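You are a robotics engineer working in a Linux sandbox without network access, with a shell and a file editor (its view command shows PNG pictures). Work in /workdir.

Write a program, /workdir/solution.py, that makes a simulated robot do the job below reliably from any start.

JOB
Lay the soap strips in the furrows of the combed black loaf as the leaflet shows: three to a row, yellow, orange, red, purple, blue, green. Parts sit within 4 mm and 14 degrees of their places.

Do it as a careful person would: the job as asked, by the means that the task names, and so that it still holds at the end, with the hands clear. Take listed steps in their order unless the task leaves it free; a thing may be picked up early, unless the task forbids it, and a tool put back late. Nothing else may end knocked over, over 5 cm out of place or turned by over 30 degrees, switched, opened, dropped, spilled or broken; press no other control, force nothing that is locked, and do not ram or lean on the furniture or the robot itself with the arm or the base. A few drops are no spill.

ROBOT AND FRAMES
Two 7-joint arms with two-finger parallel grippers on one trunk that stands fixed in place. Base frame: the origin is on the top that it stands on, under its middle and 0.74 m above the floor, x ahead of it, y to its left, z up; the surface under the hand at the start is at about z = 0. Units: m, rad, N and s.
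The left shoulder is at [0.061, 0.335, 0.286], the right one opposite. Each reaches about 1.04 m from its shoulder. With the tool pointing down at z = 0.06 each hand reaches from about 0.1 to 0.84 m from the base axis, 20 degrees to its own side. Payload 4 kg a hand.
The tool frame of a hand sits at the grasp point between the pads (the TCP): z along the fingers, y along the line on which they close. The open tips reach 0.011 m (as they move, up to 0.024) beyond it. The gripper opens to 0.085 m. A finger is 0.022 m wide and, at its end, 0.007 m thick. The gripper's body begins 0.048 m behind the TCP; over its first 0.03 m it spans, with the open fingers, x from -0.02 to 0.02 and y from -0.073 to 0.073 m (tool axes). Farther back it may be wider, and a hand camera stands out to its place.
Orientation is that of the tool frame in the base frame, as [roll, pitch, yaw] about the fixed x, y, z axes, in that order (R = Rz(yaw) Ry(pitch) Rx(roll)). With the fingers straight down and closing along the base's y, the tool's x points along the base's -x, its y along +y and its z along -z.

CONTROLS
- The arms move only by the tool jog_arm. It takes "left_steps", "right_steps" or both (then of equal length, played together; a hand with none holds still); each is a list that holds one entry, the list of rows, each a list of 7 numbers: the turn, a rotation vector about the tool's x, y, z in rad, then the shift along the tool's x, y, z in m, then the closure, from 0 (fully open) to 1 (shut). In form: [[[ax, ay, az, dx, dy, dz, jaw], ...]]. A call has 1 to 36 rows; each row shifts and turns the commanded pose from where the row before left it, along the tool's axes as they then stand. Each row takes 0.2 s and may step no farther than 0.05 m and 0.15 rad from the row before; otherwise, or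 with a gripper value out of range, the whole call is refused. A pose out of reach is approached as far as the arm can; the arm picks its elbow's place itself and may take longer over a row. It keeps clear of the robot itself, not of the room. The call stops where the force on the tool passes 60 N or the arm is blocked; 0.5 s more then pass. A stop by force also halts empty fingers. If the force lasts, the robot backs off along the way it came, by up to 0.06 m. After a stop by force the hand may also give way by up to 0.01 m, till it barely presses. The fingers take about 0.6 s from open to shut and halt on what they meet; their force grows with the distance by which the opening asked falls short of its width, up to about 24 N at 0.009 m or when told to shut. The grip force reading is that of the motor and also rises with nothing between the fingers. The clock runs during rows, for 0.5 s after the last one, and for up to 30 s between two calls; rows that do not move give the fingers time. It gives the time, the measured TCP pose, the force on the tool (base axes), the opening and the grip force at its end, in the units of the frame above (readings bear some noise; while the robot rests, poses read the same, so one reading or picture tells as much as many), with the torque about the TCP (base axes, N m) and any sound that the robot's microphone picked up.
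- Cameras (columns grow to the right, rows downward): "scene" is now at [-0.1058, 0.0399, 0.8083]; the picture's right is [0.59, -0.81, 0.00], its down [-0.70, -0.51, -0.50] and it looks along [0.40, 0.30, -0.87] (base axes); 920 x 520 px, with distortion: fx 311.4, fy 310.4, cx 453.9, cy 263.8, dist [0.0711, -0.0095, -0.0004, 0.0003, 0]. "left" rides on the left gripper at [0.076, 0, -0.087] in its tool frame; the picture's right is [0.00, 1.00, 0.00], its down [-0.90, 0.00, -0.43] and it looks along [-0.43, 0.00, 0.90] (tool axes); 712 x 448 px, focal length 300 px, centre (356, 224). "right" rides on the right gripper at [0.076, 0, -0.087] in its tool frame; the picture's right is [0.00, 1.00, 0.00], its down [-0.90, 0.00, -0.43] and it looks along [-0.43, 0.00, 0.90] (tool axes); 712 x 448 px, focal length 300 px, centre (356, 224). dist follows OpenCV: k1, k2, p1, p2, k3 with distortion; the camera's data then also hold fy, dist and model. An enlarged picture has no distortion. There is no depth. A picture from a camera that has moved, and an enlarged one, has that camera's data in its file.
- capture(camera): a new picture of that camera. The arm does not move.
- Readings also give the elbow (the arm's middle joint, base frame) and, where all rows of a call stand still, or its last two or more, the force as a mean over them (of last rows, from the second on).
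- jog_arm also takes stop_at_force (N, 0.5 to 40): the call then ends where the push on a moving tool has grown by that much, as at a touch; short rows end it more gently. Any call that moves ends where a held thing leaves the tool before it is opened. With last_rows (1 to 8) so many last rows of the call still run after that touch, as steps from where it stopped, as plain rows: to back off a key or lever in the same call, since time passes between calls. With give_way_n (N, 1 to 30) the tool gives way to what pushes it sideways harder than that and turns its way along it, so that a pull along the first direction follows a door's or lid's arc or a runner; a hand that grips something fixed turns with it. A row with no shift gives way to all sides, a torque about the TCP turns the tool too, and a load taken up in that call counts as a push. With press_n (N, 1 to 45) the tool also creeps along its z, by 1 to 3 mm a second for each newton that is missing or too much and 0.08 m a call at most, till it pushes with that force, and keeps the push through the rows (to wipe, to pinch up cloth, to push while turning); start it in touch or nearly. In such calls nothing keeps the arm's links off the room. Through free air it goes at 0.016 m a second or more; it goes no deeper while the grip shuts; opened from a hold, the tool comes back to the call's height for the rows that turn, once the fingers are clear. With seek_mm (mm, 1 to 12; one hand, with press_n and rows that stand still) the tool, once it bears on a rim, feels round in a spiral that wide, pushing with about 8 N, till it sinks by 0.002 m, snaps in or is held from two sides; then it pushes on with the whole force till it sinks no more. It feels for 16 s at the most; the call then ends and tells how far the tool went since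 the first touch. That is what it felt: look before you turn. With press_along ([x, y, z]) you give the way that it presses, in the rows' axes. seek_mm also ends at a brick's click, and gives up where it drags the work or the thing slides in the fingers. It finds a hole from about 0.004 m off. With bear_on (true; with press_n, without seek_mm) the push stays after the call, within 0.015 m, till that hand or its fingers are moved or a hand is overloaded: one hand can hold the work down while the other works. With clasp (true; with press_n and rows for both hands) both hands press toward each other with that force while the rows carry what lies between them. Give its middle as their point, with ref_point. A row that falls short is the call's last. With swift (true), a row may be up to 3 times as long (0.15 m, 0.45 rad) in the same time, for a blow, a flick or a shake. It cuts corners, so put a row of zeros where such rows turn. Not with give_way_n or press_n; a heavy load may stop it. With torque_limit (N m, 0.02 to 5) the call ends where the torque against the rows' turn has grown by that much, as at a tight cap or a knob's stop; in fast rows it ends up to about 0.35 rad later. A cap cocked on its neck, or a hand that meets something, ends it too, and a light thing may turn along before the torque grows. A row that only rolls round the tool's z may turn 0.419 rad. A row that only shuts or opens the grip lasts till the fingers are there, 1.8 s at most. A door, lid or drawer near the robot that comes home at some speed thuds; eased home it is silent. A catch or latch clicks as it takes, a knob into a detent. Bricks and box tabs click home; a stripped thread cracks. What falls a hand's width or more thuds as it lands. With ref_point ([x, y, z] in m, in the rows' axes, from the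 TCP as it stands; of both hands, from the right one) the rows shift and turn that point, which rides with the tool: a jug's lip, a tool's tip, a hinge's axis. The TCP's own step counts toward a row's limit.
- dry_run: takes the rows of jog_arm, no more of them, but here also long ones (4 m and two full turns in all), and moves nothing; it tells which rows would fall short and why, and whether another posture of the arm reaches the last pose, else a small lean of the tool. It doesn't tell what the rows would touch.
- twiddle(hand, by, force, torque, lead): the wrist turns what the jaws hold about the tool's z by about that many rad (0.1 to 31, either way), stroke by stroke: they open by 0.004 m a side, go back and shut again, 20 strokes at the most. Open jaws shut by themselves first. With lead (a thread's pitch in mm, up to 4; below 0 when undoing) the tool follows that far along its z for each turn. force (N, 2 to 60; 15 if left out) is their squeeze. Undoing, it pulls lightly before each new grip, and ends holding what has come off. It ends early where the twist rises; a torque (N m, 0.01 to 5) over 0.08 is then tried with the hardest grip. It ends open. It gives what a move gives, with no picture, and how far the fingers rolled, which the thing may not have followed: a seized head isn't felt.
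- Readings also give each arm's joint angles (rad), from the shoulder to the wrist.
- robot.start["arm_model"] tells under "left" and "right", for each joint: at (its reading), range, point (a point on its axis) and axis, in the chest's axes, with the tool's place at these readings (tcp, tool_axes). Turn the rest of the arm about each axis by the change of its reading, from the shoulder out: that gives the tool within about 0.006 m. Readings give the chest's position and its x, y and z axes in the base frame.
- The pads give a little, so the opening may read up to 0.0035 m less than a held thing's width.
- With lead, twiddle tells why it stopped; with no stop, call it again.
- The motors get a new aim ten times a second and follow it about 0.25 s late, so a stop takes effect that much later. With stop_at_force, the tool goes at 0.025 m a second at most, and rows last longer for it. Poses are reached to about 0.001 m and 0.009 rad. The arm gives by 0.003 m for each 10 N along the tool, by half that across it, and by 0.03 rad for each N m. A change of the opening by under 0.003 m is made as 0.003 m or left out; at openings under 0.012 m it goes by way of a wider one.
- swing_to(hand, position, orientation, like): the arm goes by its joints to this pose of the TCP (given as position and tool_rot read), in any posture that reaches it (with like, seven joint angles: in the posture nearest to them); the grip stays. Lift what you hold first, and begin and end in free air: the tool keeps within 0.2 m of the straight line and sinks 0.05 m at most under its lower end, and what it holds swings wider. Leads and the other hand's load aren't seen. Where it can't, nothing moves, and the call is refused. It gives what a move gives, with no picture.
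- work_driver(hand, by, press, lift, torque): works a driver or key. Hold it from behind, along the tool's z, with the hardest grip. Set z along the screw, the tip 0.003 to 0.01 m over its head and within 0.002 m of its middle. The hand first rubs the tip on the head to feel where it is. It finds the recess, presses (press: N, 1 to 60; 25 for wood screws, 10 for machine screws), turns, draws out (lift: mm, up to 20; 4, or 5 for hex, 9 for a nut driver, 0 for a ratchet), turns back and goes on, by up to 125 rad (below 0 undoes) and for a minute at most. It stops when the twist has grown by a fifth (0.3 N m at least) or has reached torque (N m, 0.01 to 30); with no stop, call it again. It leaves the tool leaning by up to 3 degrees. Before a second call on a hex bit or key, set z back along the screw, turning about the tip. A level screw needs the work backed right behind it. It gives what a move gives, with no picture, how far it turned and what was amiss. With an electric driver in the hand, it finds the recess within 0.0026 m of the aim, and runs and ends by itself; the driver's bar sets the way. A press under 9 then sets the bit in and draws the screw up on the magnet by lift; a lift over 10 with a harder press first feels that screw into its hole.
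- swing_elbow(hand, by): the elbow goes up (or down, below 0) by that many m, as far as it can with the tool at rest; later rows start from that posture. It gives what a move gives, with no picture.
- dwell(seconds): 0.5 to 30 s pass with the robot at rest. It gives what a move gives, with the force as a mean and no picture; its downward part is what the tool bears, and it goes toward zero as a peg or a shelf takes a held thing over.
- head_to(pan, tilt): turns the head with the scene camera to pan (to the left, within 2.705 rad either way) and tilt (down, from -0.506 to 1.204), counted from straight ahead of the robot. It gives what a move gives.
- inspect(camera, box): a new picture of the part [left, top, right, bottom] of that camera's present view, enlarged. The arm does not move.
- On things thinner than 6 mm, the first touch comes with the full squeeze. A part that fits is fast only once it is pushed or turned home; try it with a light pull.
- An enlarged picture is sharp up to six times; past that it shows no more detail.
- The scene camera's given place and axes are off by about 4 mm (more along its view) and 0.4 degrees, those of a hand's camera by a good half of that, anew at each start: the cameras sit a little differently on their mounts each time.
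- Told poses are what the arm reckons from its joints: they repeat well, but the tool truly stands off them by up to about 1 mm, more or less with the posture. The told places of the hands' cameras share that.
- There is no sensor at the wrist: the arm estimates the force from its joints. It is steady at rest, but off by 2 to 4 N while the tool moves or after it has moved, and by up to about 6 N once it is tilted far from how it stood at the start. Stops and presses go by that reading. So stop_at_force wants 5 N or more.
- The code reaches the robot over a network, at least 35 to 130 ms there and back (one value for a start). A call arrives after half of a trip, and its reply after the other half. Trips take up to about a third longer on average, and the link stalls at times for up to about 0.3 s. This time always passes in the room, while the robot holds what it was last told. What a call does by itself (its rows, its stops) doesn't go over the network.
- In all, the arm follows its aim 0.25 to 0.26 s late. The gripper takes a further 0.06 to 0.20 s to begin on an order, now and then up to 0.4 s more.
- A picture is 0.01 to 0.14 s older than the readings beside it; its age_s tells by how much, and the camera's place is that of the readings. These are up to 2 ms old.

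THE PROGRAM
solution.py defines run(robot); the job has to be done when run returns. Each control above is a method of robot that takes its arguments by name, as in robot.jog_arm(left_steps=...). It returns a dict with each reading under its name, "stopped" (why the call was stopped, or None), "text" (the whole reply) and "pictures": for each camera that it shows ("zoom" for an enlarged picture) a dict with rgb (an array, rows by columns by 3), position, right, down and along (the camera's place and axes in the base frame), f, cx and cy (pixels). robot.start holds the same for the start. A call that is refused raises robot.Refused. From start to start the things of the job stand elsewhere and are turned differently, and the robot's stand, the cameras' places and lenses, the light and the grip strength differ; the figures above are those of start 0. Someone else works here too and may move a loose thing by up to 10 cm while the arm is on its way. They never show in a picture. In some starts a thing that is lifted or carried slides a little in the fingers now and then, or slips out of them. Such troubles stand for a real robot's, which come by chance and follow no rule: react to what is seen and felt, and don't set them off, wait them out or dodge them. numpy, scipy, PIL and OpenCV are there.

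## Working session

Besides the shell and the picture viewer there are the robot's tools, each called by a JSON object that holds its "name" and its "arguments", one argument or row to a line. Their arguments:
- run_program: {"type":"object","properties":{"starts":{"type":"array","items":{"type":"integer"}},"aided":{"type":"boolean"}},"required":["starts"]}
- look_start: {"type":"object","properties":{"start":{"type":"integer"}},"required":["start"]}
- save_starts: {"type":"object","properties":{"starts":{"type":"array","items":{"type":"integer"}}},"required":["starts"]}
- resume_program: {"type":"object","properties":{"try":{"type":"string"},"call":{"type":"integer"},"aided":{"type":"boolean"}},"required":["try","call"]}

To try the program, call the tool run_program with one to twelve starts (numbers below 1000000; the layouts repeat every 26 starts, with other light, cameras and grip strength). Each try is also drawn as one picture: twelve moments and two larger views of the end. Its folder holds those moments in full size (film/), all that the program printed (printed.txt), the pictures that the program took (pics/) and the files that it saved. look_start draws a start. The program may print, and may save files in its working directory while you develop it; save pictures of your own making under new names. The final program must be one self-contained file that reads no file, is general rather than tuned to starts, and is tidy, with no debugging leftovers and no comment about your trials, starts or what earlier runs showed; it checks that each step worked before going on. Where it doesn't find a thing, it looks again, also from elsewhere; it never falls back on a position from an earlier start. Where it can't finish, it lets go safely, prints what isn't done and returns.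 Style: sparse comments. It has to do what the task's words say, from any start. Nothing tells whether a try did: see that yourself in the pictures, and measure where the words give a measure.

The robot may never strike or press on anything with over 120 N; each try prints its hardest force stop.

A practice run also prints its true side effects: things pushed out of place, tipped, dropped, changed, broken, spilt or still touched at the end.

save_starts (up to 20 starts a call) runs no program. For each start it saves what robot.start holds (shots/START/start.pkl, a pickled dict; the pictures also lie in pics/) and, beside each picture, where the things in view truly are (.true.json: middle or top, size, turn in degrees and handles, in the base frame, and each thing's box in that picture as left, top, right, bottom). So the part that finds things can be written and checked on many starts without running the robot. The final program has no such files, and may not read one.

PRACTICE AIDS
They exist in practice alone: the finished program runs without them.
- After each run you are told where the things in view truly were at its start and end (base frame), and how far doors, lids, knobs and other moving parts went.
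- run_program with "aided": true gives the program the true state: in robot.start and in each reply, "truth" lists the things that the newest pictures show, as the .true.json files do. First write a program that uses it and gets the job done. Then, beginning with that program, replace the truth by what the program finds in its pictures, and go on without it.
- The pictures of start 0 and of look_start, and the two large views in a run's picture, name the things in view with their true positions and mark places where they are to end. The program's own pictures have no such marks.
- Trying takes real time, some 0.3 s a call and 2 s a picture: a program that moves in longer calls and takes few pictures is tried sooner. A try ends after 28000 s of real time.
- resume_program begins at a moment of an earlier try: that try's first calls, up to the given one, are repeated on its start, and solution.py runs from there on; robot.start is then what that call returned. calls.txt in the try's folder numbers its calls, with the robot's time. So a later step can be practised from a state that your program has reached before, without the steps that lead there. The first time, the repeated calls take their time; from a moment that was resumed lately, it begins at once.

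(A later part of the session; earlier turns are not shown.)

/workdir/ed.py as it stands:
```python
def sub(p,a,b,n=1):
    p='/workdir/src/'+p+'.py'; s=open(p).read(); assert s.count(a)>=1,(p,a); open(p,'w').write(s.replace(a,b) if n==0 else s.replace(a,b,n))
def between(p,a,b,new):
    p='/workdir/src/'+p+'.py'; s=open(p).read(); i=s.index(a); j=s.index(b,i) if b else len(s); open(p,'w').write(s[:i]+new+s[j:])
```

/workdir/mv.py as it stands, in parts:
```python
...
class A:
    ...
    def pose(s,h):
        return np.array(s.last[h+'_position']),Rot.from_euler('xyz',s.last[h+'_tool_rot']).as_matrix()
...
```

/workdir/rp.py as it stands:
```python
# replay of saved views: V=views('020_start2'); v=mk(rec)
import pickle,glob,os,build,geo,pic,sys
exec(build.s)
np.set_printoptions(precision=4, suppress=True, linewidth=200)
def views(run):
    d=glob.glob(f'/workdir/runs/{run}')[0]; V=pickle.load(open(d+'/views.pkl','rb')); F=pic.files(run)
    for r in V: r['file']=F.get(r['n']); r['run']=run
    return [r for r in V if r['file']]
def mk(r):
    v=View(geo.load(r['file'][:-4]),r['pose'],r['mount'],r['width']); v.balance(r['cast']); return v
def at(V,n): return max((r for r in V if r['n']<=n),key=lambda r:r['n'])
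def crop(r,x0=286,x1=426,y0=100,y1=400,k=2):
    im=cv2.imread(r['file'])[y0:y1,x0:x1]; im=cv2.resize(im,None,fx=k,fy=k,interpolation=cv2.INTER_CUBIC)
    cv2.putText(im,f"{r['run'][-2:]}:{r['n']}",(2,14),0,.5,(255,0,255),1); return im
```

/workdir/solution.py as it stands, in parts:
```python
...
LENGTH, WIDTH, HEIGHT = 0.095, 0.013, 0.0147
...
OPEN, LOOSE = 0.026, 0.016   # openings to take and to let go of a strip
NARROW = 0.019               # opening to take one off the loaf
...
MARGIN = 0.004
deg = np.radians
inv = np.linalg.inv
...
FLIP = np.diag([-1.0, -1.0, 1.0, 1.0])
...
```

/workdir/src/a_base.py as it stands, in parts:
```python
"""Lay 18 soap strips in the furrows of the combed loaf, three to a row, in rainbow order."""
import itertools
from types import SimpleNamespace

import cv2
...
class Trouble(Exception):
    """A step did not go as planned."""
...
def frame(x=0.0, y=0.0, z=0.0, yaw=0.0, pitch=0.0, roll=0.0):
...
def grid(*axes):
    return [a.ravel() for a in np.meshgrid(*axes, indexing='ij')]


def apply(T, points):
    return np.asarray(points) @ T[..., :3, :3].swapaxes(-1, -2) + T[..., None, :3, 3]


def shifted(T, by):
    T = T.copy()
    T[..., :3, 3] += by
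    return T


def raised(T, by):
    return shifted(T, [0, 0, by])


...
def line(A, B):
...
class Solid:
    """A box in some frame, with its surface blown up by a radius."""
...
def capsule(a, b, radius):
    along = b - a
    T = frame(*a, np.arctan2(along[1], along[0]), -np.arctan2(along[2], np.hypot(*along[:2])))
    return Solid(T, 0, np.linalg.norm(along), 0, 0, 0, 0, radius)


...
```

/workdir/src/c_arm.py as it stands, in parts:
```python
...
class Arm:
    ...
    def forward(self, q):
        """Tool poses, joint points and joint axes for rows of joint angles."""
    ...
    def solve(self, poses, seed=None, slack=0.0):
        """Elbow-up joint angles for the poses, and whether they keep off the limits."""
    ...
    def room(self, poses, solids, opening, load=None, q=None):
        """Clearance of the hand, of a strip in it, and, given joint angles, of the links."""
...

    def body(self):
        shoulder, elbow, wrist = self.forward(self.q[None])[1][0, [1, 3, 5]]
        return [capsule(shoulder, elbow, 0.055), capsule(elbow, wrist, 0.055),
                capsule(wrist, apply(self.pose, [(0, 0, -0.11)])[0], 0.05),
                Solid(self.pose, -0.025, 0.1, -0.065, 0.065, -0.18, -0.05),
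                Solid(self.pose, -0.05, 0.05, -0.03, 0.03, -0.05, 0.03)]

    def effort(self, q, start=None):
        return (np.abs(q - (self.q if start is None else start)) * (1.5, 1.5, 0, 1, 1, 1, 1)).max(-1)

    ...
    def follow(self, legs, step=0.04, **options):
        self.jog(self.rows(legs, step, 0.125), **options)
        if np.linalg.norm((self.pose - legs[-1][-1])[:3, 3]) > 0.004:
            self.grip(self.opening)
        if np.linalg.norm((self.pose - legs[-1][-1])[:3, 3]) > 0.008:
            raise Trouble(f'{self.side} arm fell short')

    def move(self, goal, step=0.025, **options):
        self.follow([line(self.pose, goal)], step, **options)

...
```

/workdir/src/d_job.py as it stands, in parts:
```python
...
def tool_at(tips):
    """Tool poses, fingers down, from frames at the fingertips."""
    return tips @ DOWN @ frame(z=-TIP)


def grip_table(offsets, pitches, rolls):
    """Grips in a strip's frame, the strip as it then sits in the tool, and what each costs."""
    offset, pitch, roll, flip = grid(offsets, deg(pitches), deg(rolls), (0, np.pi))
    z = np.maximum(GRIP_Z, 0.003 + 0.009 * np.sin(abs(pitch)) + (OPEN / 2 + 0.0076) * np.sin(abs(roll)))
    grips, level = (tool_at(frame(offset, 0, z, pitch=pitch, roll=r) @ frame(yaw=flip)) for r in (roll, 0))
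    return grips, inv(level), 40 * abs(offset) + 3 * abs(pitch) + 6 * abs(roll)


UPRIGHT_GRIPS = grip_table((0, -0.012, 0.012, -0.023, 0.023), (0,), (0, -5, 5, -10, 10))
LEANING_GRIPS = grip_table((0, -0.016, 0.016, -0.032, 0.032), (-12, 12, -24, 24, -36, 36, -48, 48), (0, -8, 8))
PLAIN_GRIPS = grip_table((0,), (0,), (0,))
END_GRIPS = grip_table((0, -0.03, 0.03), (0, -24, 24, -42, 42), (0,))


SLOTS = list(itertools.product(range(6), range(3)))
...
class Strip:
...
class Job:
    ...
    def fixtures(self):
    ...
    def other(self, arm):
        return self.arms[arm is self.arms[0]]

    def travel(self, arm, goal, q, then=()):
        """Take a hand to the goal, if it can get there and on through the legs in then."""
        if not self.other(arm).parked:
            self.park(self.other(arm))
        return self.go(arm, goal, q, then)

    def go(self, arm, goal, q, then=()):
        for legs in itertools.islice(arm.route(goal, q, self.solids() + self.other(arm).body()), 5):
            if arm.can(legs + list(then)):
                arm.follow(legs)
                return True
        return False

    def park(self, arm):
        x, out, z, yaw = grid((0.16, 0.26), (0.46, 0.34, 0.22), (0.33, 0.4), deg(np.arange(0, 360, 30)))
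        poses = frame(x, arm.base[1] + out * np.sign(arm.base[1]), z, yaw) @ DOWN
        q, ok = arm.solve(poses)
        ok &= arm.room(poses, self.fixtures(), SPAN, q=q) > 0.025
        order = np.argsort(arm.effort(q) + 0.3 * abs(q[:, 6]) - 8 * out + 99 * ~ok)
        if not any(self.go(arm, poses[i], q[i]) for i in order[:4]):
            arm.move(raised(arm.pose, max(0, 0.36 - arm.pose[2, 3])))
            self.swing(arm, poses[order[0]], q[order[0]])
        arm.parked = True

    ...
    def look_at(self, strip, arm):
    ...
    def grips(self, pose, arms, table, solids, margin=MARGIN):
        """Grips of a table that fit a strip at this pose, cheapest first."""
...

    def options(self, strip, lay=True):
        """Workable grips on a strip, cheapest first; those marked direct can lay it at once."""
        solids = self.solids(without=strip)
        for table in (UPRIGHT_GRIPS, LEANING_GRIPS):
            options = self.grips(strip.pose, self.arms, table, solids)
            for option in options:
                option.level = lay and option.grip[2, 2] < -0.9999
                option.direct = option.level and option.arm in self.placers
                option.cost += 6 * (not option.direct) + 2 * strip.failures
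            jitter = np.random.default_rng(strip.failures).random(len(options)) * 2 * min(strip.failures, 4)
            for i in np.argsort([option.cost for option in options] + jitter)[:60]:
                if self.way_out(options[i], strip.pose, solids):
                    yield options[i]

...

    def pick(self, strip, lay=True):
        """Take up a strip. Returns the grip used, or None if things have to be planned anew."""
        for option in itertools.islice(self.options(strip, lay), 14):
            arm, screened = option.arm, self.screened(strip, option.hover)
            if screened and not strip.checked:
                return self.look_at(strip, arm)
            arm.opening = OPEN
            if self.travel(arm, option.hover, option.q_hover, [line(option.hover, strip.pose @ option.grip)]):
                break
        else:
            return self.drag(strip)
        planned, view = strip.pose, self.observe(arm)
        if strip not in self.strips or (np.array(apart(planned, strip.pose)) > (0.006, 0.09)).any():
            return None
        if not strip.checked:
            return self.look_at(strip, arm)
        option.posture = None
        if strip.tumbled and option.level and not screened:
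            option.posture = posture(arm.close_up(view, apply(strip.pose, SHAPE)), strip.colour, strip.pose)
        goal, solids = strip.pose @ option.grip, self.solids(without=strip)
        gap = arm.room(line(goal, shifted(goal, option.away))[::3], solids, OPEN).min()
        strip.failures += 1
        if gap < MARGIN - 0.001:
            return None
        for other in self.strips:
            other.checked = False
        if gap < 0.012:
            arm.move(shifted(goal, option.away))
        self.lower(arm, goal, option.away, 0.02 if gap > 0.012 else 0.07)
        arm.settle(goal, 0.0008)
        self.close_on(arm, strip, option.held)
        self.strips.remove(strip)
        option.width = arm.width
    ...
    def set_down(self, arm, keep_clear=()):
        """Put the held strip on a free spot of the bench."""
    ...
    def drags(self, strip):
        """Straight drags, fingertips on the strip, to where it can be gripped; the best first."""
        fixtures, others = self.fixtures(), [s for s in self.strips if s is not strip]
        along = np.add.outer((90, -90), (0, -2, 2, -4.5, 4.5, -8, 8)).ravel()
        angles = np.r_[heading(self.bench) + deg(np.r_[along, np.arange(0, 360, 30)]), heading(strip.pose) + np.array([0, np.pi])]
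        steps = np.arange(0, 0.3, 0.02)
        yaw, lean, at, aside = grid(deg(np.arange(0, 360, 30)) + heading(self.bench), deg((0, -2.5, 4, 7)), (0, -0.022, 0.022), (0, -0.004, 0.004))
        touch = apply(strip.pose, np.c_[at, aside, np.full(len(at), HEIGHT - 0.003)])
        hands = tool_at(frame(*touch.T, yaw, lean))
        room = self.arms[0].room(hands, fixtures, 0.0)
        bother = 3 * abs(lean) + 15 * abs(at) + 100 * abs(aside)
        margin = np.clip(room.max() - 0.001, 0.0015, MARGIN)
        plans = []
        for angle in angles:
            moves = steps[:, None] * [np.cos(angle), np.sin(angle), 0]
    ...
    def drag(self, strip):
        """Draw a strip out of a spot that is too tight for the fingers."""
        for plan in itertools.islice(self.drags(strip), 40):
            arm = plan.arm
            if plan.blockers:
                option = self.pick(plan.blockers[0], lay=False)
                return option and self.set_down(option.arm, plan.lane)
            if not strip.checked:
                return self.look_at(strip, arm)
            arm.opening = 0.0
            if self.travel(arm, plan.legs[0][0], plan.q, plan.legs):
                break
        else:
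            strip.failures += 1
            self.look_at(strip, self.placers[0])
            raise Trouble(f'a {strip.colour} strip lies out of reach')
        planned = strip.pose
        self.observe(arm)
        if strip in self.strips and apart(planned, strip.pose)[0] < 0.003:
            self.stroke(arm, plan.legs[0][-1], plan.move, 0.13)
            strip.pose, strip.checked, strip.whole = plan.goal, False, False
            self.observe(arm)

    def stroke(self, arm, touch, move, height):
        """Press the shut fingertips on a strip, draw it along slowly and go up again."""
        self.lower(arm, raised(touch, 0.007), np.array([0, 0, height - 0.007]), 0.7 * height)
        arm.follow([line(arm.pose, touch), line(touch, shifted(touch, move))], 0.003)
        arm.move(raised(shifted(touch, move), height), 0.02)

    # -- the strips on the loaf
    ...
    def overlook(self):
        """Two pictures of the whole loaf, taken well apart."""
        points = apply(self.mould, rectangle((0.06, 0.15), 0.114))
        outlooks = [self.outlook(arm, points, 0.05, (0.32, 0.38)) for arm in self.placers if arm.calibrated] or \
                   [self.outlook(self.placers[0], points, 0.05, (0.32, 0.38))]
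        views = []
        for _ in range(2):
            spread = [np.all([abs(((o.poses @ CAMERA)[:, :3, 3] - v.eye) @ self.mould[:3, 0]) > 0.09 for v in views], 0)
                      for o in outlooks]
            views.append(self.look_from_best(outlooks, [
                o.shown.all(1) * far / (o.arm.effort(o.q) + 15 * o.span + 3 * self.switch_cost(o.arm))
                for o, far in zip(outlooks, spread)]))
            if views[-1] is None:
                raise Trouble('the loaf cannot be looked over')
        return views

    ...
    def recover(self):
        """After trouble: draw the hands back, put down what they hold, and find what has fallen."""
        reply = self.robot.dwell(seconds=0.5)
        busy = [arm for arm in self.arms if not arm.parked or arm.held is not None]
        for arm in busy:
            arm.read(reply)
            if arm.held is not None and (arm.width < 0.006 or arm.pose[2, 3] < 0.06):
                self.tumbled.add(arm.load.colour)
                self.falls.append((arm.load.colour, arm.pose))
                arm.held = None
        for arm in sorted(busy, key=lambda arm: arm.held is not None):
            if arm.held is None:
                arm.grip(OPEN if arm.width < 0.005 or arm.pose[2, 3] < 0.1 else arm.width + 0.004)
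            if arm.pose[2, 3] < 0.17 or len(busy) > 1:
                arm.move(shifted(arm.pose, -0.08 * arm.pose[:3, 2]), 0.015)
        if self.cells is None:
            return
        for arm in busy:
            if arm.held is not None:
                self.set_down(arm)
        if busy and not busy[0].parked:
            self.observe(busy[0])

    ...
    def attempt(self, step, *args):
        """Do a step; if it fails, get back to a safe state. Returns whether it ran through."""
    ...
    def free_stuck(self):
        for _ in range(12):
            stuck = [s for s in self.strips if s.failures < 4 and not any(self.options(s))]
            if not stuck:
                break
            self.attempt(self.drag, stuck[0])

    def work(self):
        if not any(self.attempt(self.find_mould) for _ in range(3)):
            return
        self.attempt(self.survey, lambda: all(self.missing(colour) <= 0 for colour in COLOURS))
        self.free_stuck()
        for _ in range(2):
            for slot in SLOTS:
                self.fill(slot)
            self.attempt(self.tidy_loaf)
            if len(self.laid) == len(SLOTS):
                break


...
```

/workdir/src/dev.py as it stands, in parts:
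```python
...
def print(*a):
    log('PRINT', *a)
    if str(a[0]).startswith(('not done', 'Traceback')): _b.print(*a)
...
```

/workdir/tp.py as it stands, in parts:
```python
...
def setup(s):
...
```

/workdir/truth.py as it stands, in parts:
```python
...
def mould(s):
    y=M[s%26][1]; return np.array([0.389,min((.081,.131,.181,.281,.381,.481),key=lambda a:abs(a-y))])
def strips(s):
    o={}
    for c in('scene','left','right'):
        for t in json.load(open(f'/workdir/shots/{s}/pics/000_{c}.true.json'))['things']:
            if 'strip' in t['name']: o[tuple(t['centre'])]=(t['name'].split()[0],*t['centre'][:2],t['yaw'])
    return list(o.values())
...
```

```bash
cd /workdir && sed -n '/\[ 32[0-9] /,/\[ 41[0-9] /p' runs/025_start8/log.txt | cut -c1-190 | grep -v "TROUBLE\|PRINT\|recover\|ends" | sed -n '1,24p;52,80p'; cat > t.py <<'E'
from rp import *
V=views('025_start8')
ims=[]
for n in (26,33,40,47):
    r=at(V,n); P=inv(r['mould'])@r['pose']; print(n,r['n'],r['side'],P[:3,3],[(inv(r['mould'])@p)[:2,3] for c,p in r['strips'] if c=='green'])
    ims.append(cv2.imread(r['file']))
cv2.imwrite('v/a.png',np.vstack([np.hstack(ims[:2]),np.hstack(ims[2:])]))
E
python t.py
```

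```text
[ 322  417.2]   judge (3, 1) True true [1.1 0.1] z 0.099 yaw 90.0 tilt 0
[ 322  417.2] pick purple(0.177,0.387,14)
[ 322  417.2] drag purple(0.177,0.387,14)
[ 322  417.2] look_at purple(0.177,0.387,14) right
[ 325  424.3]   -> None 
[ 325  424.3] pick purple(0.177,0.388,13)
[ 325  424.3] drag purple(0.177,0.388,13)
[ 325  424.3] look_at purple(0.177,0.388,13) left
[ 325  424.3] park right
[ 335  451.8] pick purple(0.175,0.388,13)
[ 335  451.8] park left
[ 337  455.3] drag purple(0.175,0.388,13)
[ 337  455.3] look_at purple(0.175,0.388,13) left
[ 344  472.8] pick purple(0.175,0.387,13)
[ 344  472.8] park left
[ 346  476.0] drag purple(0.175,0.387,13)
[ 346  476.0] look_at purple(0.175,0.387,13) left
[ 353  495.7] pick purple(0.177,0.388,13)
[ 353  495.7] park left
[ 355  501.1] drag purple(0.177,0.388,13)
[ 355  501.1] look_at purple(0.177,0.388,13) left
[ 362  520.4] pick purple(0.175,0.388,13)
[ 362  520.4] park left
[ 364  524.2] drag purple(0.175,0.388,13)
26 26 left [0.0442 0.0413 0.1592] [array([0.1297, 0.0756]), array([-0.1662,  0.1789]), array([ 0.0197, -0.2478])]
33 33 left [ 0.0446 -0.0044  0.159 ] [array([0.1292, 0.0759]), array([-0.1662,  0.1789]), array([ 0.0197, -0.2478])]
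40 40 left [ 0.0004 -0.0036  0.1587] [array([0.1293, 0.0761]), array([-0.1662,  0.1789]), array([ 0.0197, -0.2478])]
47 47 left [0.0459 0.0866 0.1596] [array([0.1294, 0.0763]), array([-0.1662,  0.1789]), array([ 0.0197, -0.2478])]
```

View /workdir/v/a.png

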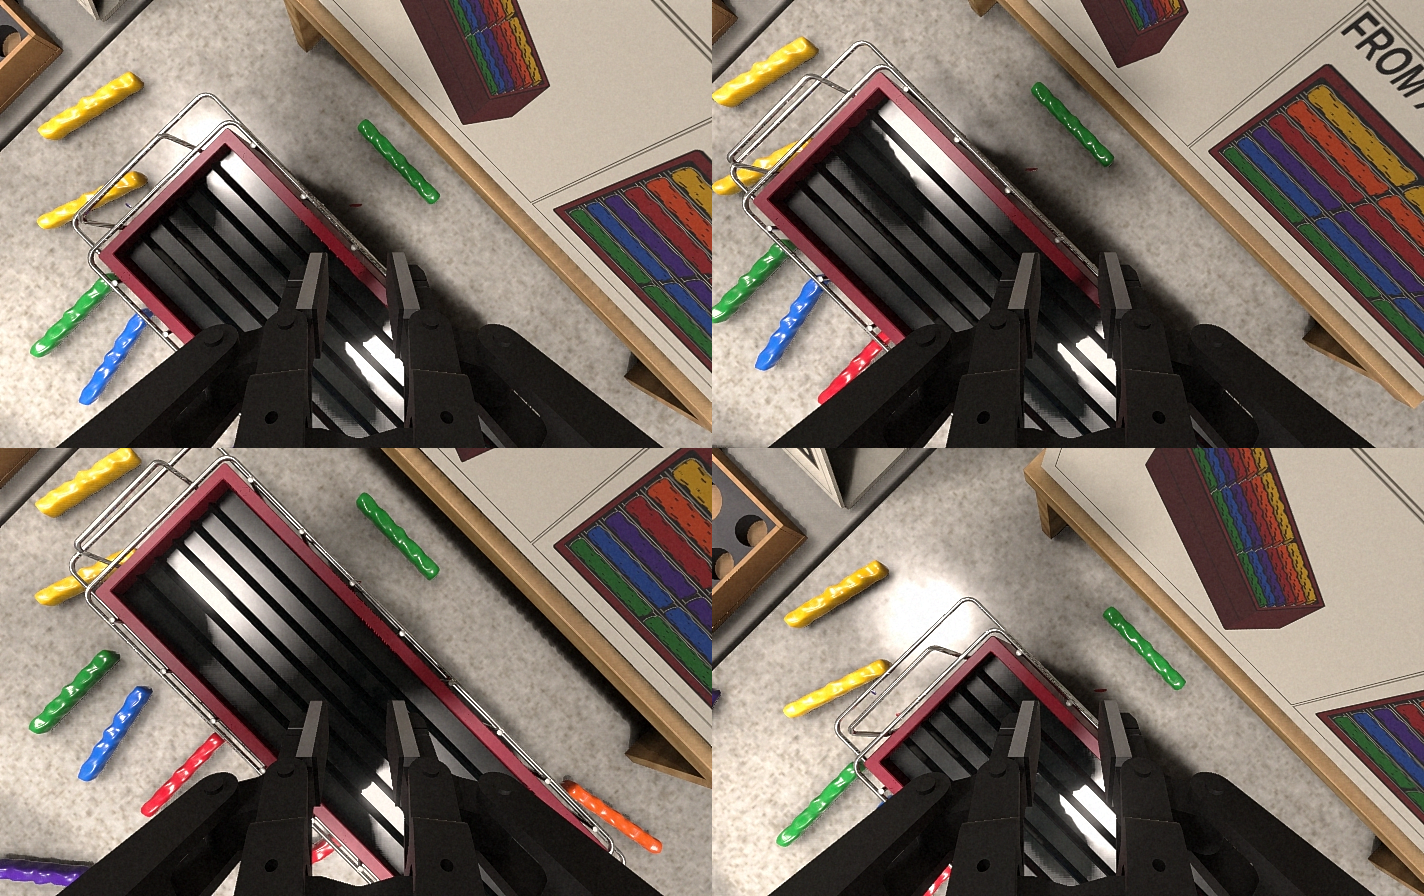

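```bash
cd /workdir && cat > t.py <<'E'
from tp import *
job=setup(8); arm=job.arms[0]
for laid in (0,1):
  job.laid={(0,0)} if laid else set()
  F=job.fixtures()
  for v in (0.0,0.076,0.15):
    for yaw in (0,180,30,150,90):
        out=[]
        for lean in (-30,-24,-21,-18,-15,-12,-9,-6,-3,0,3,6,9,12,15):
            us=np.arange(.09,.16,.001)
            T=tool_at(job.mould@frame(us,v,.0117,deg(yaw),deg(lean)))
            r=arm.room(T,F,0.0); ok=us[r>.002]
            out.append(f'{lean}:{ok.max()*1000:.0f}' if len(ok) else '')
        if any(out): print(laid,v,yaw,*[o for o in out if o])
E
python t.py
```

```text
0 0.0 0 -3:116 0:113 3:108 6:100 9:91
0 0.0 180 9:98 12:107
0 0.076 0 -3:116 0:113 3:108 6:100 9:91
0 0.076 180 9:98 12:107
0 0.15 0 3:108 6:100 9:91
1 0.0 0 -3:116 0:113 3:108 6:100 9:91
1 0.0 180 9:98
1 0.076 0 -3:116 0:113 3:108 6:100 9:91
1 0.076 180 9:98
1 0.15 0 3:108 6:100 9:91
```

```bash
cd /workdir && ls runs | tr '\n' ' '; echo; grep -H "STOP\|slipped" runs/02[0-3]*/log.txt | cut -c1-230 | head -20; grep -B6 -A1 "REFUSED" runs/025_start*/log.txt | cut -c1-170
```

```text
003_start2 004_start2 005_start2 006_start2 007_start2 008_start2 009_start2 010_start8 011_start8 012_start8 013_start8 014_start6 015_start6 016_start6 017_start0 017_start6 018_start1 018_start4 019_start1 020_start0 020_start14 020_start2 020_start21 020_start3 020_start6 020_start8 020_start9 021_start0 021_start1 021_start4 021_start9 022_start2 023_start0 023_start1 023_start10 023_start2 023_start4 023_start5 023_start7 023_start8 024_start1 024_start22 024_start7 025_start0 025_start1 025_start2 025_start3 025_start4 025_start5 025_start6 025_start7 025_start8 
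runs/020_start0/log.txt:[   2    8.4]    STOP stopped in row 33 (right hand): the force on the tool passed its limit at 60 N (the readings are from after the stop); the commanded pose is now the measured one
runs/020_start21/log.txt:[   2    8.3]    STOP stopped in row 33 (right hand): the force on the tool passed its limit at 69 N (the readings are from after the stop); the commanded pose is now the measured one
runs/020_start8/log.txt:[ 184  246.7]    STOP stopped in row 4 (right hand): the held thing left the tool; the commanded pose is now the measured one
runs/020_start8/log.txt:[ 391  493.6]    STOP stopped in row 5 (left hand): the held thing left the tool; the commanded pose is now the measured one
runs/020_start9/log.txt:[   2    8.4]    STOP stopped in row 33 (right hand): the force on the tool passed its limit at 76 N (the readings are from after the stop); the commanded pose is now the measured one
runs/020_start9/log.txt:[   7   12.5]    STOP stopped in row 3 (right hand): the force on the tool passed its limit at 62 N (the readings are from after the stop); the commanded pose is now the measured one
runs/021_start9/log.txt:[  35   51.0]    STOP stopped in row 11 (left hand): the force on the tool passed its limit at 72 N (the readings are from after the stop); the commanded pose is now the measured one
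runs/023_start5/log.txt:[  34   45.7]    STOP stopped in row 5 (left hand): the held thing left the tool; the commanded pose is now the measured one
runs/023_start5/log.txt:[ 387  703.0]    STOP stopped in row 27 (right hand): the held thing left the tool; the commanded pose is now the measured one
runs/023_start8/log.txt:[ 192  267.3]    STOP stopped in row 5 (right hand): the held thing left the tool; the commanded pose is now the measured one
runs/025_start0/log.txt-[  59   97.1] pick yellow(0.118,0.620,115)
runs/025_start0/log.txt-[  66  105.3]     ends [ 0.4 -2. ]
runs/025_start0/log.txt-[  67  106.9]   -> <left direct=True gap=22 w=0.0129 at=0.000 p=0 r=0> held [-0.0008  0.0001] q [-0.654  0.375  0.916  2.279 -0.469  0.679 -0.087]
runs/025_start0/log.txt-[  67  106.9] lay <left direct=True gap=22 w=0.0129 at=0.000 p=0 r=0> (0, 1)
runs/025_start0/log.txt-[  70  109.1]     ends [ 1.2 -0.2]
runs/025_start0/log.txt-[  72  111.3]     ends [2.4 nan]
runs/025_start0/log.txt:[  73  113.8]   -> REFUSED
runs/025_start0/log.txt-[  73  113.8] set_down left
--
runs/025_start1/log.txt-[ 172  214.7] pick orange(0.136,-0.044,98)
runs/025_start1/log.txt-[ 179  222.3]     ends [ 0.2 -1.2]
runs/025_start1/log.txt-[ 180  224.1]   -> <right direct=True gap=17 w=0.0129 at=-0.012 p=0 r=0> held [ 0.0115 -0.001 ] q [ 1.707  0.279  0.499  2.3   -0.229  0.606  0.68
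runs/025_start1/log.txt-[ 180  224.1] lay <right direct=True gap=17 w=0.0129 at=-0.012 p=0 r=0> (1, 1)
runs/025_start1/log.txt-[ 183  226.2]     ends [ 1.  -0.2]
runs/025_start1/log.txt-[ 185  228.5]     ends [2.2 nan]
runs/025_start1/log.txt:[ 186  231.0]   -> REFUSED
runs/025_start1/log.txt-[ 186  231.0] set_down right
--
runs/025_start3/log.txt-[ 166  263.6] pick orange(0.393,-0.019,30)
runs/025_start3/log.txt-[ 173  269.8]     ends [-0.2 -1.8]
runs/025_start3/log.txt-[ 174  271.5]   -> <left direct=True gap=21 w=0.0128 at=0.000 p=0 r=0> held [-0.001  -0.0005] q [ 1.272  0.696  0.747  1.676 -0.541  0.988 -0.867]
runs/025_start3/log.txt-[ 174  271.5] lay <left direct=True gap=21 w=0.0128 at=0.000 p=0 r=0> (1, 1)
runs/025_start3/log.txt-[ 177  276.6]     ends [ 1. -1.]
runs/025_start3/log.txt-[ 179  278.9]     ends [2.2 nan]
runs/025_start3/log.txt:[ 180  281.4]   -> REFUSED
runs/025_start3/log.txt-[ 180  281.4] set_down left
--
runs/025_start6/log.txt-[ 140  212.2] pick orange(0.268,-0.077,24)
runs/025_start6/log.txt-[ 147  220.9]     ends [1.8 0.2]
runs/025_start6/log.txt-[ 148  222.5]   -> <right direct=True gap=18 w=0.0129 at=0.000 p=0 r=0> held [ 0.001  -0.0001] q [ 0.384  0.422 -0.641  2.145  0.398  0.693  2.274
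runs/025_start6/log.txt-[ 148  222.5] lay <right direct=True gap=18 w=0.0129 at=0.000 p=0 r=0> (1, 1)
runs/025_start6/log.txt-[ 151  227.6]     ends [1.2 0.2]
runs/025_start6/log.txt-[ 153  229.8]     ends [2.2 nan]
runs/025_start6/log.txt:[ 154  232.3]   -> REFUSED
runs/025_start6/log.txt-[ 154  232.3] set_down right
```

```bash
cd /workdir && python - <<'E'
from ed import *
# body model for routes
between('c_arm','    def body(self):','    def effort','''    def body(self, radius=0.055):
        shoulder, elbow, wrist = self.forward(self.q[None])[1][0, [1, 3, 5]]
        return [capsule(shoulder, elbow, radius), capsule(elbow, wrist, radius),
                capsule(wrist, apply(self.pose, [(0, 0, -0.11)])[0], radius),
                Solid(self.pose, -0.025, 0.1, -0.065, 0.065, -0.18, -0.05),
                Solid(self.pose, -0.05, 0.05, -0.03, 0.03, -0.05, 0.03)]

''')
sub('d_job','self.solids() + self.other(arm).body()), 5)','self.solids() + self.other(arm).body(0.03)), 5)')
sub('d_job','''            arm.move(raised(arm.pose, max(0, 0.36 - arm.pose[2, 3])))
''','''            with suppress(Trouble):
                arm.move(raised(arm.pose, max(0, 0.26 - arm.pose[2, 3])))
''')
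sub('a_base','import itertools\n','import itertools\nfrom contextlib import suppress\n')
sub('d_job','''END_GRIPS = grip_table((0, -0.03, 0.03), (0, -24, 24, -42, 42), (0,))

''','''END_GRIPS = grip_table((0, -0.03, 0.03), (0, -24, 24, -42, 42), (0,))
RAKE_GRIPS = [np.concatenate(pair) for pair in zip(*(grip_table((-0.033 * s,), (-60 * s,), (0,)) for s in (1, -1)))]
''')
sub('d_job','''    def options(self, strip, lay=True):''','''    def options(self, strip, lay=True, tables=(UPRIGHT_GRIPS, LEANING_GRIPS), arms=None):''')
sub('d_job','''        for table in (UPRIGHT_GRIPS, LEANING_GRIPS):
            options = self.grips(strip.pose, self.arms, table, solids)''','''        for table in tables:
            options = self.grips(strip.pose, arms or self.arms, table, solids)''')
sub('d_job','''    def pick(self, strip, lay=True):''','''    def pick(self, strip, lay=True, **which):''')
sub('d_job','self.options(strip, lay), 14)','self.options(strip, lay, **which), 14)')
sub('d_job','''        else:
            return self.drag(strip)
''','''        else:
            strip.failures += not lay
            return self.drag(strip) if lay else None
''')
sub('d_job','deg((0, -2.5, 4, 7)), (0, -0.022, 0.022), (0, -0.004, 0.004))','deg((0, -2.5, 4, 7, 15, 25, -15)),\n                                    (0, -0.022, 0.022), (0, -0.004, 0.004))')
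sub('d_job','''            if plan.blockers:
                option''','''            if plan.blockers:
                if not any(self.options(plan.blockers[0])):
                    continue
                option''')
sub('d_job','''            strip.failures += 1
            self.look_at(strip, self.placers[0])
            raise Trouble(f'a {strip.colour} strip lies out of reach')
''','''            return self.rake(strip)
''')
sub('d_job','''line(touch, shifted(touch, move))], 0.003)
        arm.move(raised(shifted(touch, move), height), 0.02)
''','''line(touch, shifted(touch, move))], 0.003, stop_at_force=35)
        arm.move(raised(shifted(touch, move), height), 0.02)

    def rakes(self, strip, arm, held):
        """Ways to hook a strip from behind with a held one: in along its length, back, and out again."""
        solids, grip = self.solids(without=strip), inv(held)
        reach, steep = grid(np.arange(0.015, -0.031, -0.005), deg((50, 55, 60, 65, 70)))
        for turn in (np.eye(4), FLIP):
            hooks = strip.pose @ turn @ frame(0, reach, 0.003, np.pi / 2, steep) @ frame(-LENGTH / 2)
            low, high = hooks @ grip, raised(hooks @ frame(-0.04) @ grip, 0.06)
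            room = np.min([arm.room(poses, solids, WIDTH, held) for poses in (low, high)], 0)
            first, last = np.argmax(room - (reach < reach[0])), np.argmin(reach - 0.1 * room + (room < 0.005))
            stops = np.stack([high[first], low[first], low[last], high[last]])
            legs = [line(a, b) for a, b in zip(stops, stops[1:])]
            q, ok = arm.solve(stops)
            if ok.all() and reach[last] < 0 and arm.room(np.concatenate(legs), solids, WIDTH, held).min() > 0.003:
                yield legs, q[0]

    def rake(self, strip):
        """Draw a strip out from under the leaflet's ledge, with another strip for a longer finger."""
        held = next(held for held in RAKE_GRIPS[1] if held[0, 0] > 0 and held[0, 3] > 0)
        which = dict(tables=[RAKE_GRIPS], arms=[arm for arm in self.arms if any(self.rakes(strip, arm, held))])
        helpers = {s: next((o.cost for o in self.options(s, **which)), np.inf)
                   for s in self.strips if s is not strip and which['arms']}
        if min(helpers.values(), default=np.inf) == np.inf:
            strip.failures += 1
            self.look_at(strip, self.placers[0])
            raise Trouble(f'a {strip.colour} strip lies out of reach')
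        if strip.scale > 0.0011 or not strip.whole and not strip.failures:
            return self.look_at(strip, which['arms'][0])
        option = self.pick(min(helpers, key=helpers.get), lay=False, **which)
        if not option:
            return
        arm = option.arm
        for legs, q in self.rakes(strip, arm, arm.held):
            if self.travel(arm, legs[0][0], q, legs):
                arm.follow(legs[:2], 0.005, stop_at_force=10)
                arm.follow(legs[2:], 0.02)
                strip.checked = strip.whole = False
                break
        strip.failures += 1
        self.set_down(arm)
        self.look_at(strip, arm)
''')
between('d_job','''        for arm in sorted(busy, key=lambda arm: arm.held is not None):''','''            if arm.pose[2, 3] < 0.17''','''        for arm in sorted(busy, key=lambda arm: arm.held is not None):
            if arm.held is None and 0.005 < arm.width < NARROW:
                arm.grip(NARROW + 0.003)
''')
sub('d_job','self.attempt(self.drag, stuck[0])','self.attempt(self.drag, min(stuck, key=lambda s: s.failures))')
sub('d_job','''        self.free_stuck()
        for _ in range(2):
''','''        for _ in range(2):
            self.free_stuck()
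''')
E
cat > t.py <<'E'
from tp import *
job=setup(8); arm=job.arms[0]
np.set_printoptions(precision=4,suppress=True)
print(RAKE_GRIPS[1][:,:3,3],RAKE_GRIPS[1][:,0,0])
held = next(held for held in RAKE_GRIPS[1] if held[0, 0] > 0 and held[0, 3] > 0)
for u,v,a in ((.129,.076,90),(.135,0,90),(.14,-.1,85),(.15,.1,90),(.122,.15,90)):
    t=Strip('green',False); t.pose=job.mould@frame(u,v,0,deg(a)); job.strips.append(t)
    for arm in job.arms:
        for legs,q in job.rakes(t,arm,held):
            print(u,v,arm.side,[(inv(job.mould)@T@held@frame(LENGTH/2))[:3,3] for T in (legs[1][0],legs[1][-1])],[np.degrees(np.arcsin(T[0,2])).round() for T in (legs[1][0],legs[1][-1])],[arm.room(l,job.solids(t),WIDTH,held).min().round(4) for l in legs],q.round(2))
    t0=time.time(); p=next(job.drags(t),None); print('  drag',p and (p.move,p.cost),time.time()-t0)
    job.strips.remove(t)
for s in range(26):
    job=setup(s); print(s,[sum(any(job.options(t,tables=[RAKE_GRIPS],arms=[a])) for t in job.strips) for a in job.arms],end='; ')
E
python t.py
```

```text
[[-0.0072  0.      0.0584]
 [ 0.0072 -0.      0.0584]
 [ 0.0072  0.      0.0584]
 [-0.0072  0.      0.0584]] [-0.5  0.5 -0.5  0.5]
  drag None 0.09195375442504883
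  drag None 0.07186651229858398
  drag None 0.07478642463684082
  drag None 0.07410979270935059
  drag None 0.07760930061340332
0 [0, 1]; 1 [1, 1]; 2 [1, 1]; 3 [0, 0]; 4 [1, 0]; 5 [0, 1]; 6 [3, 0]; 7 [3, 1]; 8 [2, 1]; 9 [2, 0]; 10 [3, 1]; 11 [1, 3]; 12 [4, 1]; 13 [2, 2]; 14 [2, 1]; 15 [1, 0]; 16 [2, 0]; 17 [0, 0]; 18 [1, 1]; 19 [2, 0]; 20 [0, 1]; 21 [3, 0]; 22 [0, 1]; 23 [1, 1]; 24 [0, 0]; 25 [1, 1]; 
```

```bash
cd /workdir && cat > t.py <<'E'
from tp import *
job=setup(8); arm=job.arms[0]
np.set_printoptions(precision=4,suppress=True,linewidth=200)
t=Strip('green',False); t.pose=job.mould@frame(.129,.076,0,deg(90)); job.strips.append(t)
solids=job.solids(t)
for p in (60,52):
  T=grip_table((-0.033,),(-p,),(0,)); held=next(h for h in T[1] if h[0,0]>0); grip=inv(held)
  reach, steep = grid(np.arange(0.015, -0.031, -0.005), deg((45,50, 55, 60, 65, 70)))
  hooks = t.pose @ FLIP @ frame(0, reach, 0.003, np.pi / 2, steep) @ frame(-LENGTH / 2)
  low, high = hooks @ grip, raised(hooks @ frame(-0.04) @ grip, 0.06)
  print((inv(job.mould)@low[2])[:3])
  for P in (low,high): print((arm.room(P,solids,WIDTH,held)*1000).round().reshape(-1,6).T)
  for a in job.arms: q,ok=a.solve(low[:6]); print(a.side,q[2],ok)
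# why are rake grips refused
for s in (3,17,24):
  job=setup(s)
  for p in (60,52,48):
    TB=[np.concatenate(pair) for pair in zip(*(grip_table((-0.033 * s,), (-p * s,), (0,)) for s in (1, -1)))]
    n=np.zeros(3)
    for t in job.strips:
        P=t.pose@TB[0]; a=job.arms[0]; q,ok=a.solve(P); r=a.room(P,job.solids(t),OPEN)>MARGIN
        n+=[ok.sum(),r.sum(),(ok&r).sum()]
    print(s,p,n,sum(any(job.options(t,tables=[TB],arms=[a])) for t in job.strips))
E
python t.py
```

```text
[[ 0.9962 -0.      0.0872  0.1045]
 [-0.     -1.      0.      0.076 ]
 [ 0.0872 -0.     -0.9962  0.0994]]
[[  7.   4.   1.  -2. -12. -12. -19. -19. -19. -19.]
 [ 18.  14.  11.   8.   5.  -0. -12. -19. -19. -19.]
 [ 15.  19.  22.  18.  13.   8.   3.  -2. -12. -19.]
 [  8.  12.  16.  20.  20.  15.  10.   5.  -0. -12.]
 [  1. -10. -10.   4.   8.  12.  16.  12.   7.   2.]
 [-10. -10.   1. -10.   2. -10. -10.   4.   8.   9.]]
[[21. 25. 27. 23. 20. 16. 13.  9.  5.  2.]
 [21. 24. 27. 30. 26. 22. 18. 14. 11.  6.]
 [20. 23. 26. 30. 30. 28. 24. 19. 15. 11.]
 [21. 22. 25. 28. 30. 30. 29. 25. 20. 16.]
 [21. 22. 24. 27. 30. 30. 30. 29. 25. 21.]
 [18. 22. 23. 25. 28. 30. 30. 30. 30. 25.]]
left [ 0.399   0.5754  0.      1.8214  0.0549  0.6651 -0.4408] [ True  True  True  True  True  True]
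right [ 0.8727  0.9574  0.      1.0065  0.0741  1.1226 -0.903 ] [ True  True  True  True  True  True]
[[ 0.9986 -0.     -0.0523  0.1074]
 [-0.     -1.      0.      0.076 ]
 [-0.0523 -0.     -0.9986  0.0991]]
[[ 13.   9.   6.   2.  -1. -12. -19. -19. -19. -19.]
 [ 19.  20.  16.  11.   6.   1.  -4. -19. -19. -19.]
 [  4.   8.  12.  16.  13.   8.   3.  -2. -12. -19.]
 [-10.   1. -10.   1.   5.   9.  10.   5.  -0. -12.]
 [-10. -10.   1. -10. -10.   2. -10.   0.   5.   2.]
 [-14. -10. -10. -10. -10. -10. -10. -10. -10.   1.]]
[[21. 25. 27. 23. 20. 16. 13.  9.  5.  2.]
 [21. 24. 27. 30. 26. 22. 18. 14. 11.  6.]
 [20. 23. 26. 30. 30. 28. 24. 19. 15. 11.]
 [21. 22. 25. 28. 30. 30. 29. 25. 20. 16.]
 [21. 22. 24. 27. 30. 30. 30. 29. 25. 21.]
 [18. 22. 23. 25. 28. 30. 30. 30. 30. 25.]]
left [ 0.3621  0.6475  0.      1.6692 -0.0241  0.8741 -0.3461] [ True  True  True  True  True  True]
right [ 0.8197  1.0432  0.      0.8168 -0.0396  1.3175 -0.8091] [ True  True  True  True False False]
3 60 [36.  3.  1.] 0
3 52 [40.  7.  4.] 2
3 48 [42. 15.  8.] 4
17 60 [38.  0.  0.] 0
17 52 [38.  7.  4.] 2
17 48 [36. 10.  5.] 3
24 60 [48.  1.  1.] 0
24 52 [48.  6.  5.] 4
24 48 [48. 11.  9.] 4
```

```bash
cd /workdir && python - <<'E'
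from ed import *
sub('d_job','(-60 * s,)','(-51 * s,)')
between('d_job','        reach, steep = grid(np.arange(0.015','    def rake(self','''        reach, steep = grid(np.arange(0.017, -0.025, -0.004), deg((47, 51, 55, 59)))
        for turn in (np.eye(4), FLIP):
            hooks = strip.pose @ turn @ frame(0, reach, 0.003, np.pi / 2, steep) @ frame(-LENGTH / 2)
            low, high = hooks @ grip, raised(hooks @ frame(-0.04) @ grip, 0.06)
            room = arm.room(low, solids, WIDTH, held)
            first = np.argmax(room - (reach < reach[0]))
            for last in np.flatnonzero((room > 0.005) & (reach < 0))[::-1]:
                stops = np.stack([high[first], low[first], low[last], high[last]])
                legs = [line(a, b) for a, b in zip(stops, stops[1:])]
                q, ok = arm.solve(stops)
                if ok.all() and arm.room(np.concatenate(legs), solids, WIDTH, held).min() > 0.005:
                    yield legs, q[0]
                    break

''')
E
cat > t.py <<'E'
from tp import *
job=setup(8); arm=job.arms[0]
np.set_printoptions(precision=4,suppress=True,linewidth=200)
held = next(held for held in RAKE_GRIPS[1] if held[0, 0] > 0 and held[0, 3] > 0); print(held)
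for u,v,a in ((.129,.076,90),(.135,0,90),(.14,-.1,85),(.15,.1,90),(.122,.15,90),(.13,-.15,95)):
    t=Strip('green',False); t.pose=job.mould@frame(u,v,0,deg(a)); job.strips.append(t)
    for arm in job.arms:
        for legs,q in job.rakes(t,arm,held):
            print(u,v,arm.side,[(inv(job.mould)@T@held@frame(LENGTH/2))[:3,3] for T in (legs[1][0],legs[1][-1])],[np.degrees(np.arcsin(T[0,2])).round() for T in (legs[1][0],legs[1][-1])],[arm.room(l,job.solids(t),WIDTH,held).min().round(4) for l in legs])
    t0=time.time(); p=next(job.drags(t),None); print('  drag',p and (p.move,p.cost),time.time()-t0)
    job.strips.remove(t)
for s in range(26):
    job=setup(s); print(s,[sum(any(job.options(t,tables=[RAKE_GRIPS],arms=[a])) for t in job.strips) for a in job.arms],end='; ')
E
python t.py
```

```text
[[ 0.6293 -0.      0.7771  0.013 ]
 [-0.     -1.     -0.     -0.    ]
 [ 0.7771  0.     -0.6293  0.0563]
 [ 0.      0.      0.      1.    ]]
  drag None 0.09072208404541016
  drag None 0.06906008720397949
  drag None 0.07267403602600098
  drag None 0.06858658790588379
  drag None 0.074127197265625
  drag None 0.07646012306213379
0 [3, 2]; 1 [2, 1]; 2 [1, 2]; 3 [2, 2]; 4 [1, 2]; 5 [2, 1]; 6 [3, 1]; 7 [6, 2]; 8 [3, 2]; 9 [6, 0]; 10 [4, 4]; 11 [3, 4]; 12 [3, 3]; 13 [3, 5]; 14 [3, 4]; 15 [2, 1]; 16 [4, 2]; 17 [2, 3]; 18 [3, 3]; 19 [4, 2]; 20 [4, 3]; 21 [3, 0]; 22 [3, 4]; 23 [3, 1]; 24 [4, 2]; 25 [1, 3]; 
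```

```bash
cd /workdir && cat > t.py <<'E'
from tp import *
job=setup(8); arm=job.arms[0]
np.set_printoptions(precision=4,suppress=True,linewidth=200)
held = next(held for held in RAKE_GRIPS[1] if held[0, 0] > 0 and held[0, 3] > 0); grip=inv(held)
t=Strip('green',False); t.pose=job.mould@frame(.129,.076,0,deg(90)); job.strips.append(t); solids=job.solids(t)
reach, steep = grid(np.arange(0.017, -0.025, -0.004), deg((47, 51, 55, 59)))
hooks = t.pose @ FLIP @ frame(0, reach, 0.003, np.pi / 2, steep) @ frame(-LENGTH / 2)
low, high = hooks @ grip, raised(hooks @ frame(-0.04) @ grip, 0.06)
print((arm.room(low,solids,WIDTH,held)*1000).round().reshape(-1,4).T)
print((arm.room(line(high[0],low[0]),solids,WIDTH,held)*1000).round())
print(arm.solve(np.stack([high[0],low[0]])))
E
python t.py
```

```text
[[ 20.  16.  14.  10.   8.   5.   1. -12. -12. -19. -19.]
 [ 12.  15.  19.  18.  14.  10.   6.   2.  -2. -12. -19.]
 [  0.   3.   7.  10.  13.  15.  11.   7.   3.  -1. -12.]
 [-10.   2. -10. -10.   1.   4.   7.  11.   8.   4.   0.]]
[20. 17. 14. 11.  9.  7.  5.  3.  2.  1.  0. -1. -1. -2. -2. -0.  1.  2.  4.  5.  6.  7.  8. 10. 11. 12. 13. 15. 16. 17. 19. 20. 20.]
(array([[ 0.4269,  0.39  ,  0.    ,  1.8061,  0.0375,  0.8823, -0.4497],
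       [ 0.4012,  0.5826,  0.    ,  1.8347,  0.0445,  0.6605, -0.4354]]), array([ True,  True]))
```

```bash
cd /workdir && cat > t.py <<'E'
from tp import *
job=setup(8); arm=job.arms[0]
np.set_printoptions(precision=4,suppress=True,linewidth=200)
held = next(held for held in RAKE_GRIPS[1] if held[0, 0] > 0 and held[0, 3] > 0); grip=inv(held)
for u in (.122,.129,.137,.145):
  t=Strip('green',False); t.pose=job.mould@frame(u,.076,0,deg(90)); job.strips.append(t); solids=job.solids(t)
  P=lambda r,z,s:t.pose @ FLIP @ frame(0, r, z, np.pi / 2, deg(s)) @ frame(-LENGTH / 2)@grip
  res=[]
  for r,z,s,s0 in itertools.product((-.04,-.03,-.02,-.01),(.04,.055,.07),(55,62,69),(47,51)):
    a=arm.room(line(P(r,z,s),P(.017,.003,s0)),solids,WIDTH,held).min()
    b=arm.room(line(P(r,z,s),raised(P(r,z,s),.06)),solids,WIDTH,held).min()
    c=arm.room(line(P(r,z,s),P(.112-u,.003,55)),solids,WIDTH,held).min()
    res.append((round(min(a,b,c)*1000,1),r,z,s,s0,round(a*1000),round(b*1000),round(c*1000)))
  print(u,*sorted(res)[::-1][:5]); job.strips.remove(t)
E
python t.py
```

```text
0.122 (np.float64(0.8), -0.01, 0.07, 69, 51, 7, 12, 1) (np.float64(0.8), -0.01, 0.07, 69, 47, 7, 12, 1) (np.float64(0.8), -0.01, 0.07, 62, 51, 7, 13, 1) (np.float64(0.8), -0.01, 0.07, 62, 47, 7, 13, 1) (np.float64(0.8), -0.01, 0.07, 55, 51, 8, 14, 1)
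0.129 (np.float64(0.8), -0.01, 0.07, 55, 51, 1, 7, 1) (np.float64(0.8), -0.01, 0.07, 55, 47, 1, 7, 1) (np.float64(0.8), -0.01, 0.055, 69, 51, 5, 5, 1) (np.float64(0.8), -0.01, 0.055, 69, 47, 5, 5, 1) (np.float64(0.8), -0.01, 0.055, 62, 51, 6, 6, 1)
0.137 (np.float64(0.8), -0.02, 0.07, 55, 51, 1, 9, 1) (np.float64(0.8), -0.02, 0.07, 55, 47, 1, 9, 1) (np.float64(0.8), -0.02, 0.055, 69, 51, 4, 7, 1) (np.float64(0.8), -0.02, 0.055, 69, 47, 5, 7, 1) (np.float64(0.8), -0.02, 0.055, 62, 51, 6, 8, 1)
0.145 (np.float64(0.8), -0.02, 0.04, 55, 47, 8, 1, 1) (np.float64(0.8), -0.03, 0.055, 69, 47, 3, 9, 1) (np.float64(0.8), -0.03, 0.055, 62, 47, 5, 10, 1) (np.float64(0.8), -0.03, 0.055, 55, 47, 7, 11, 1) (np.float64(0.8), -0.03, 0.04, 62, 47, 9, 10, 1)
```

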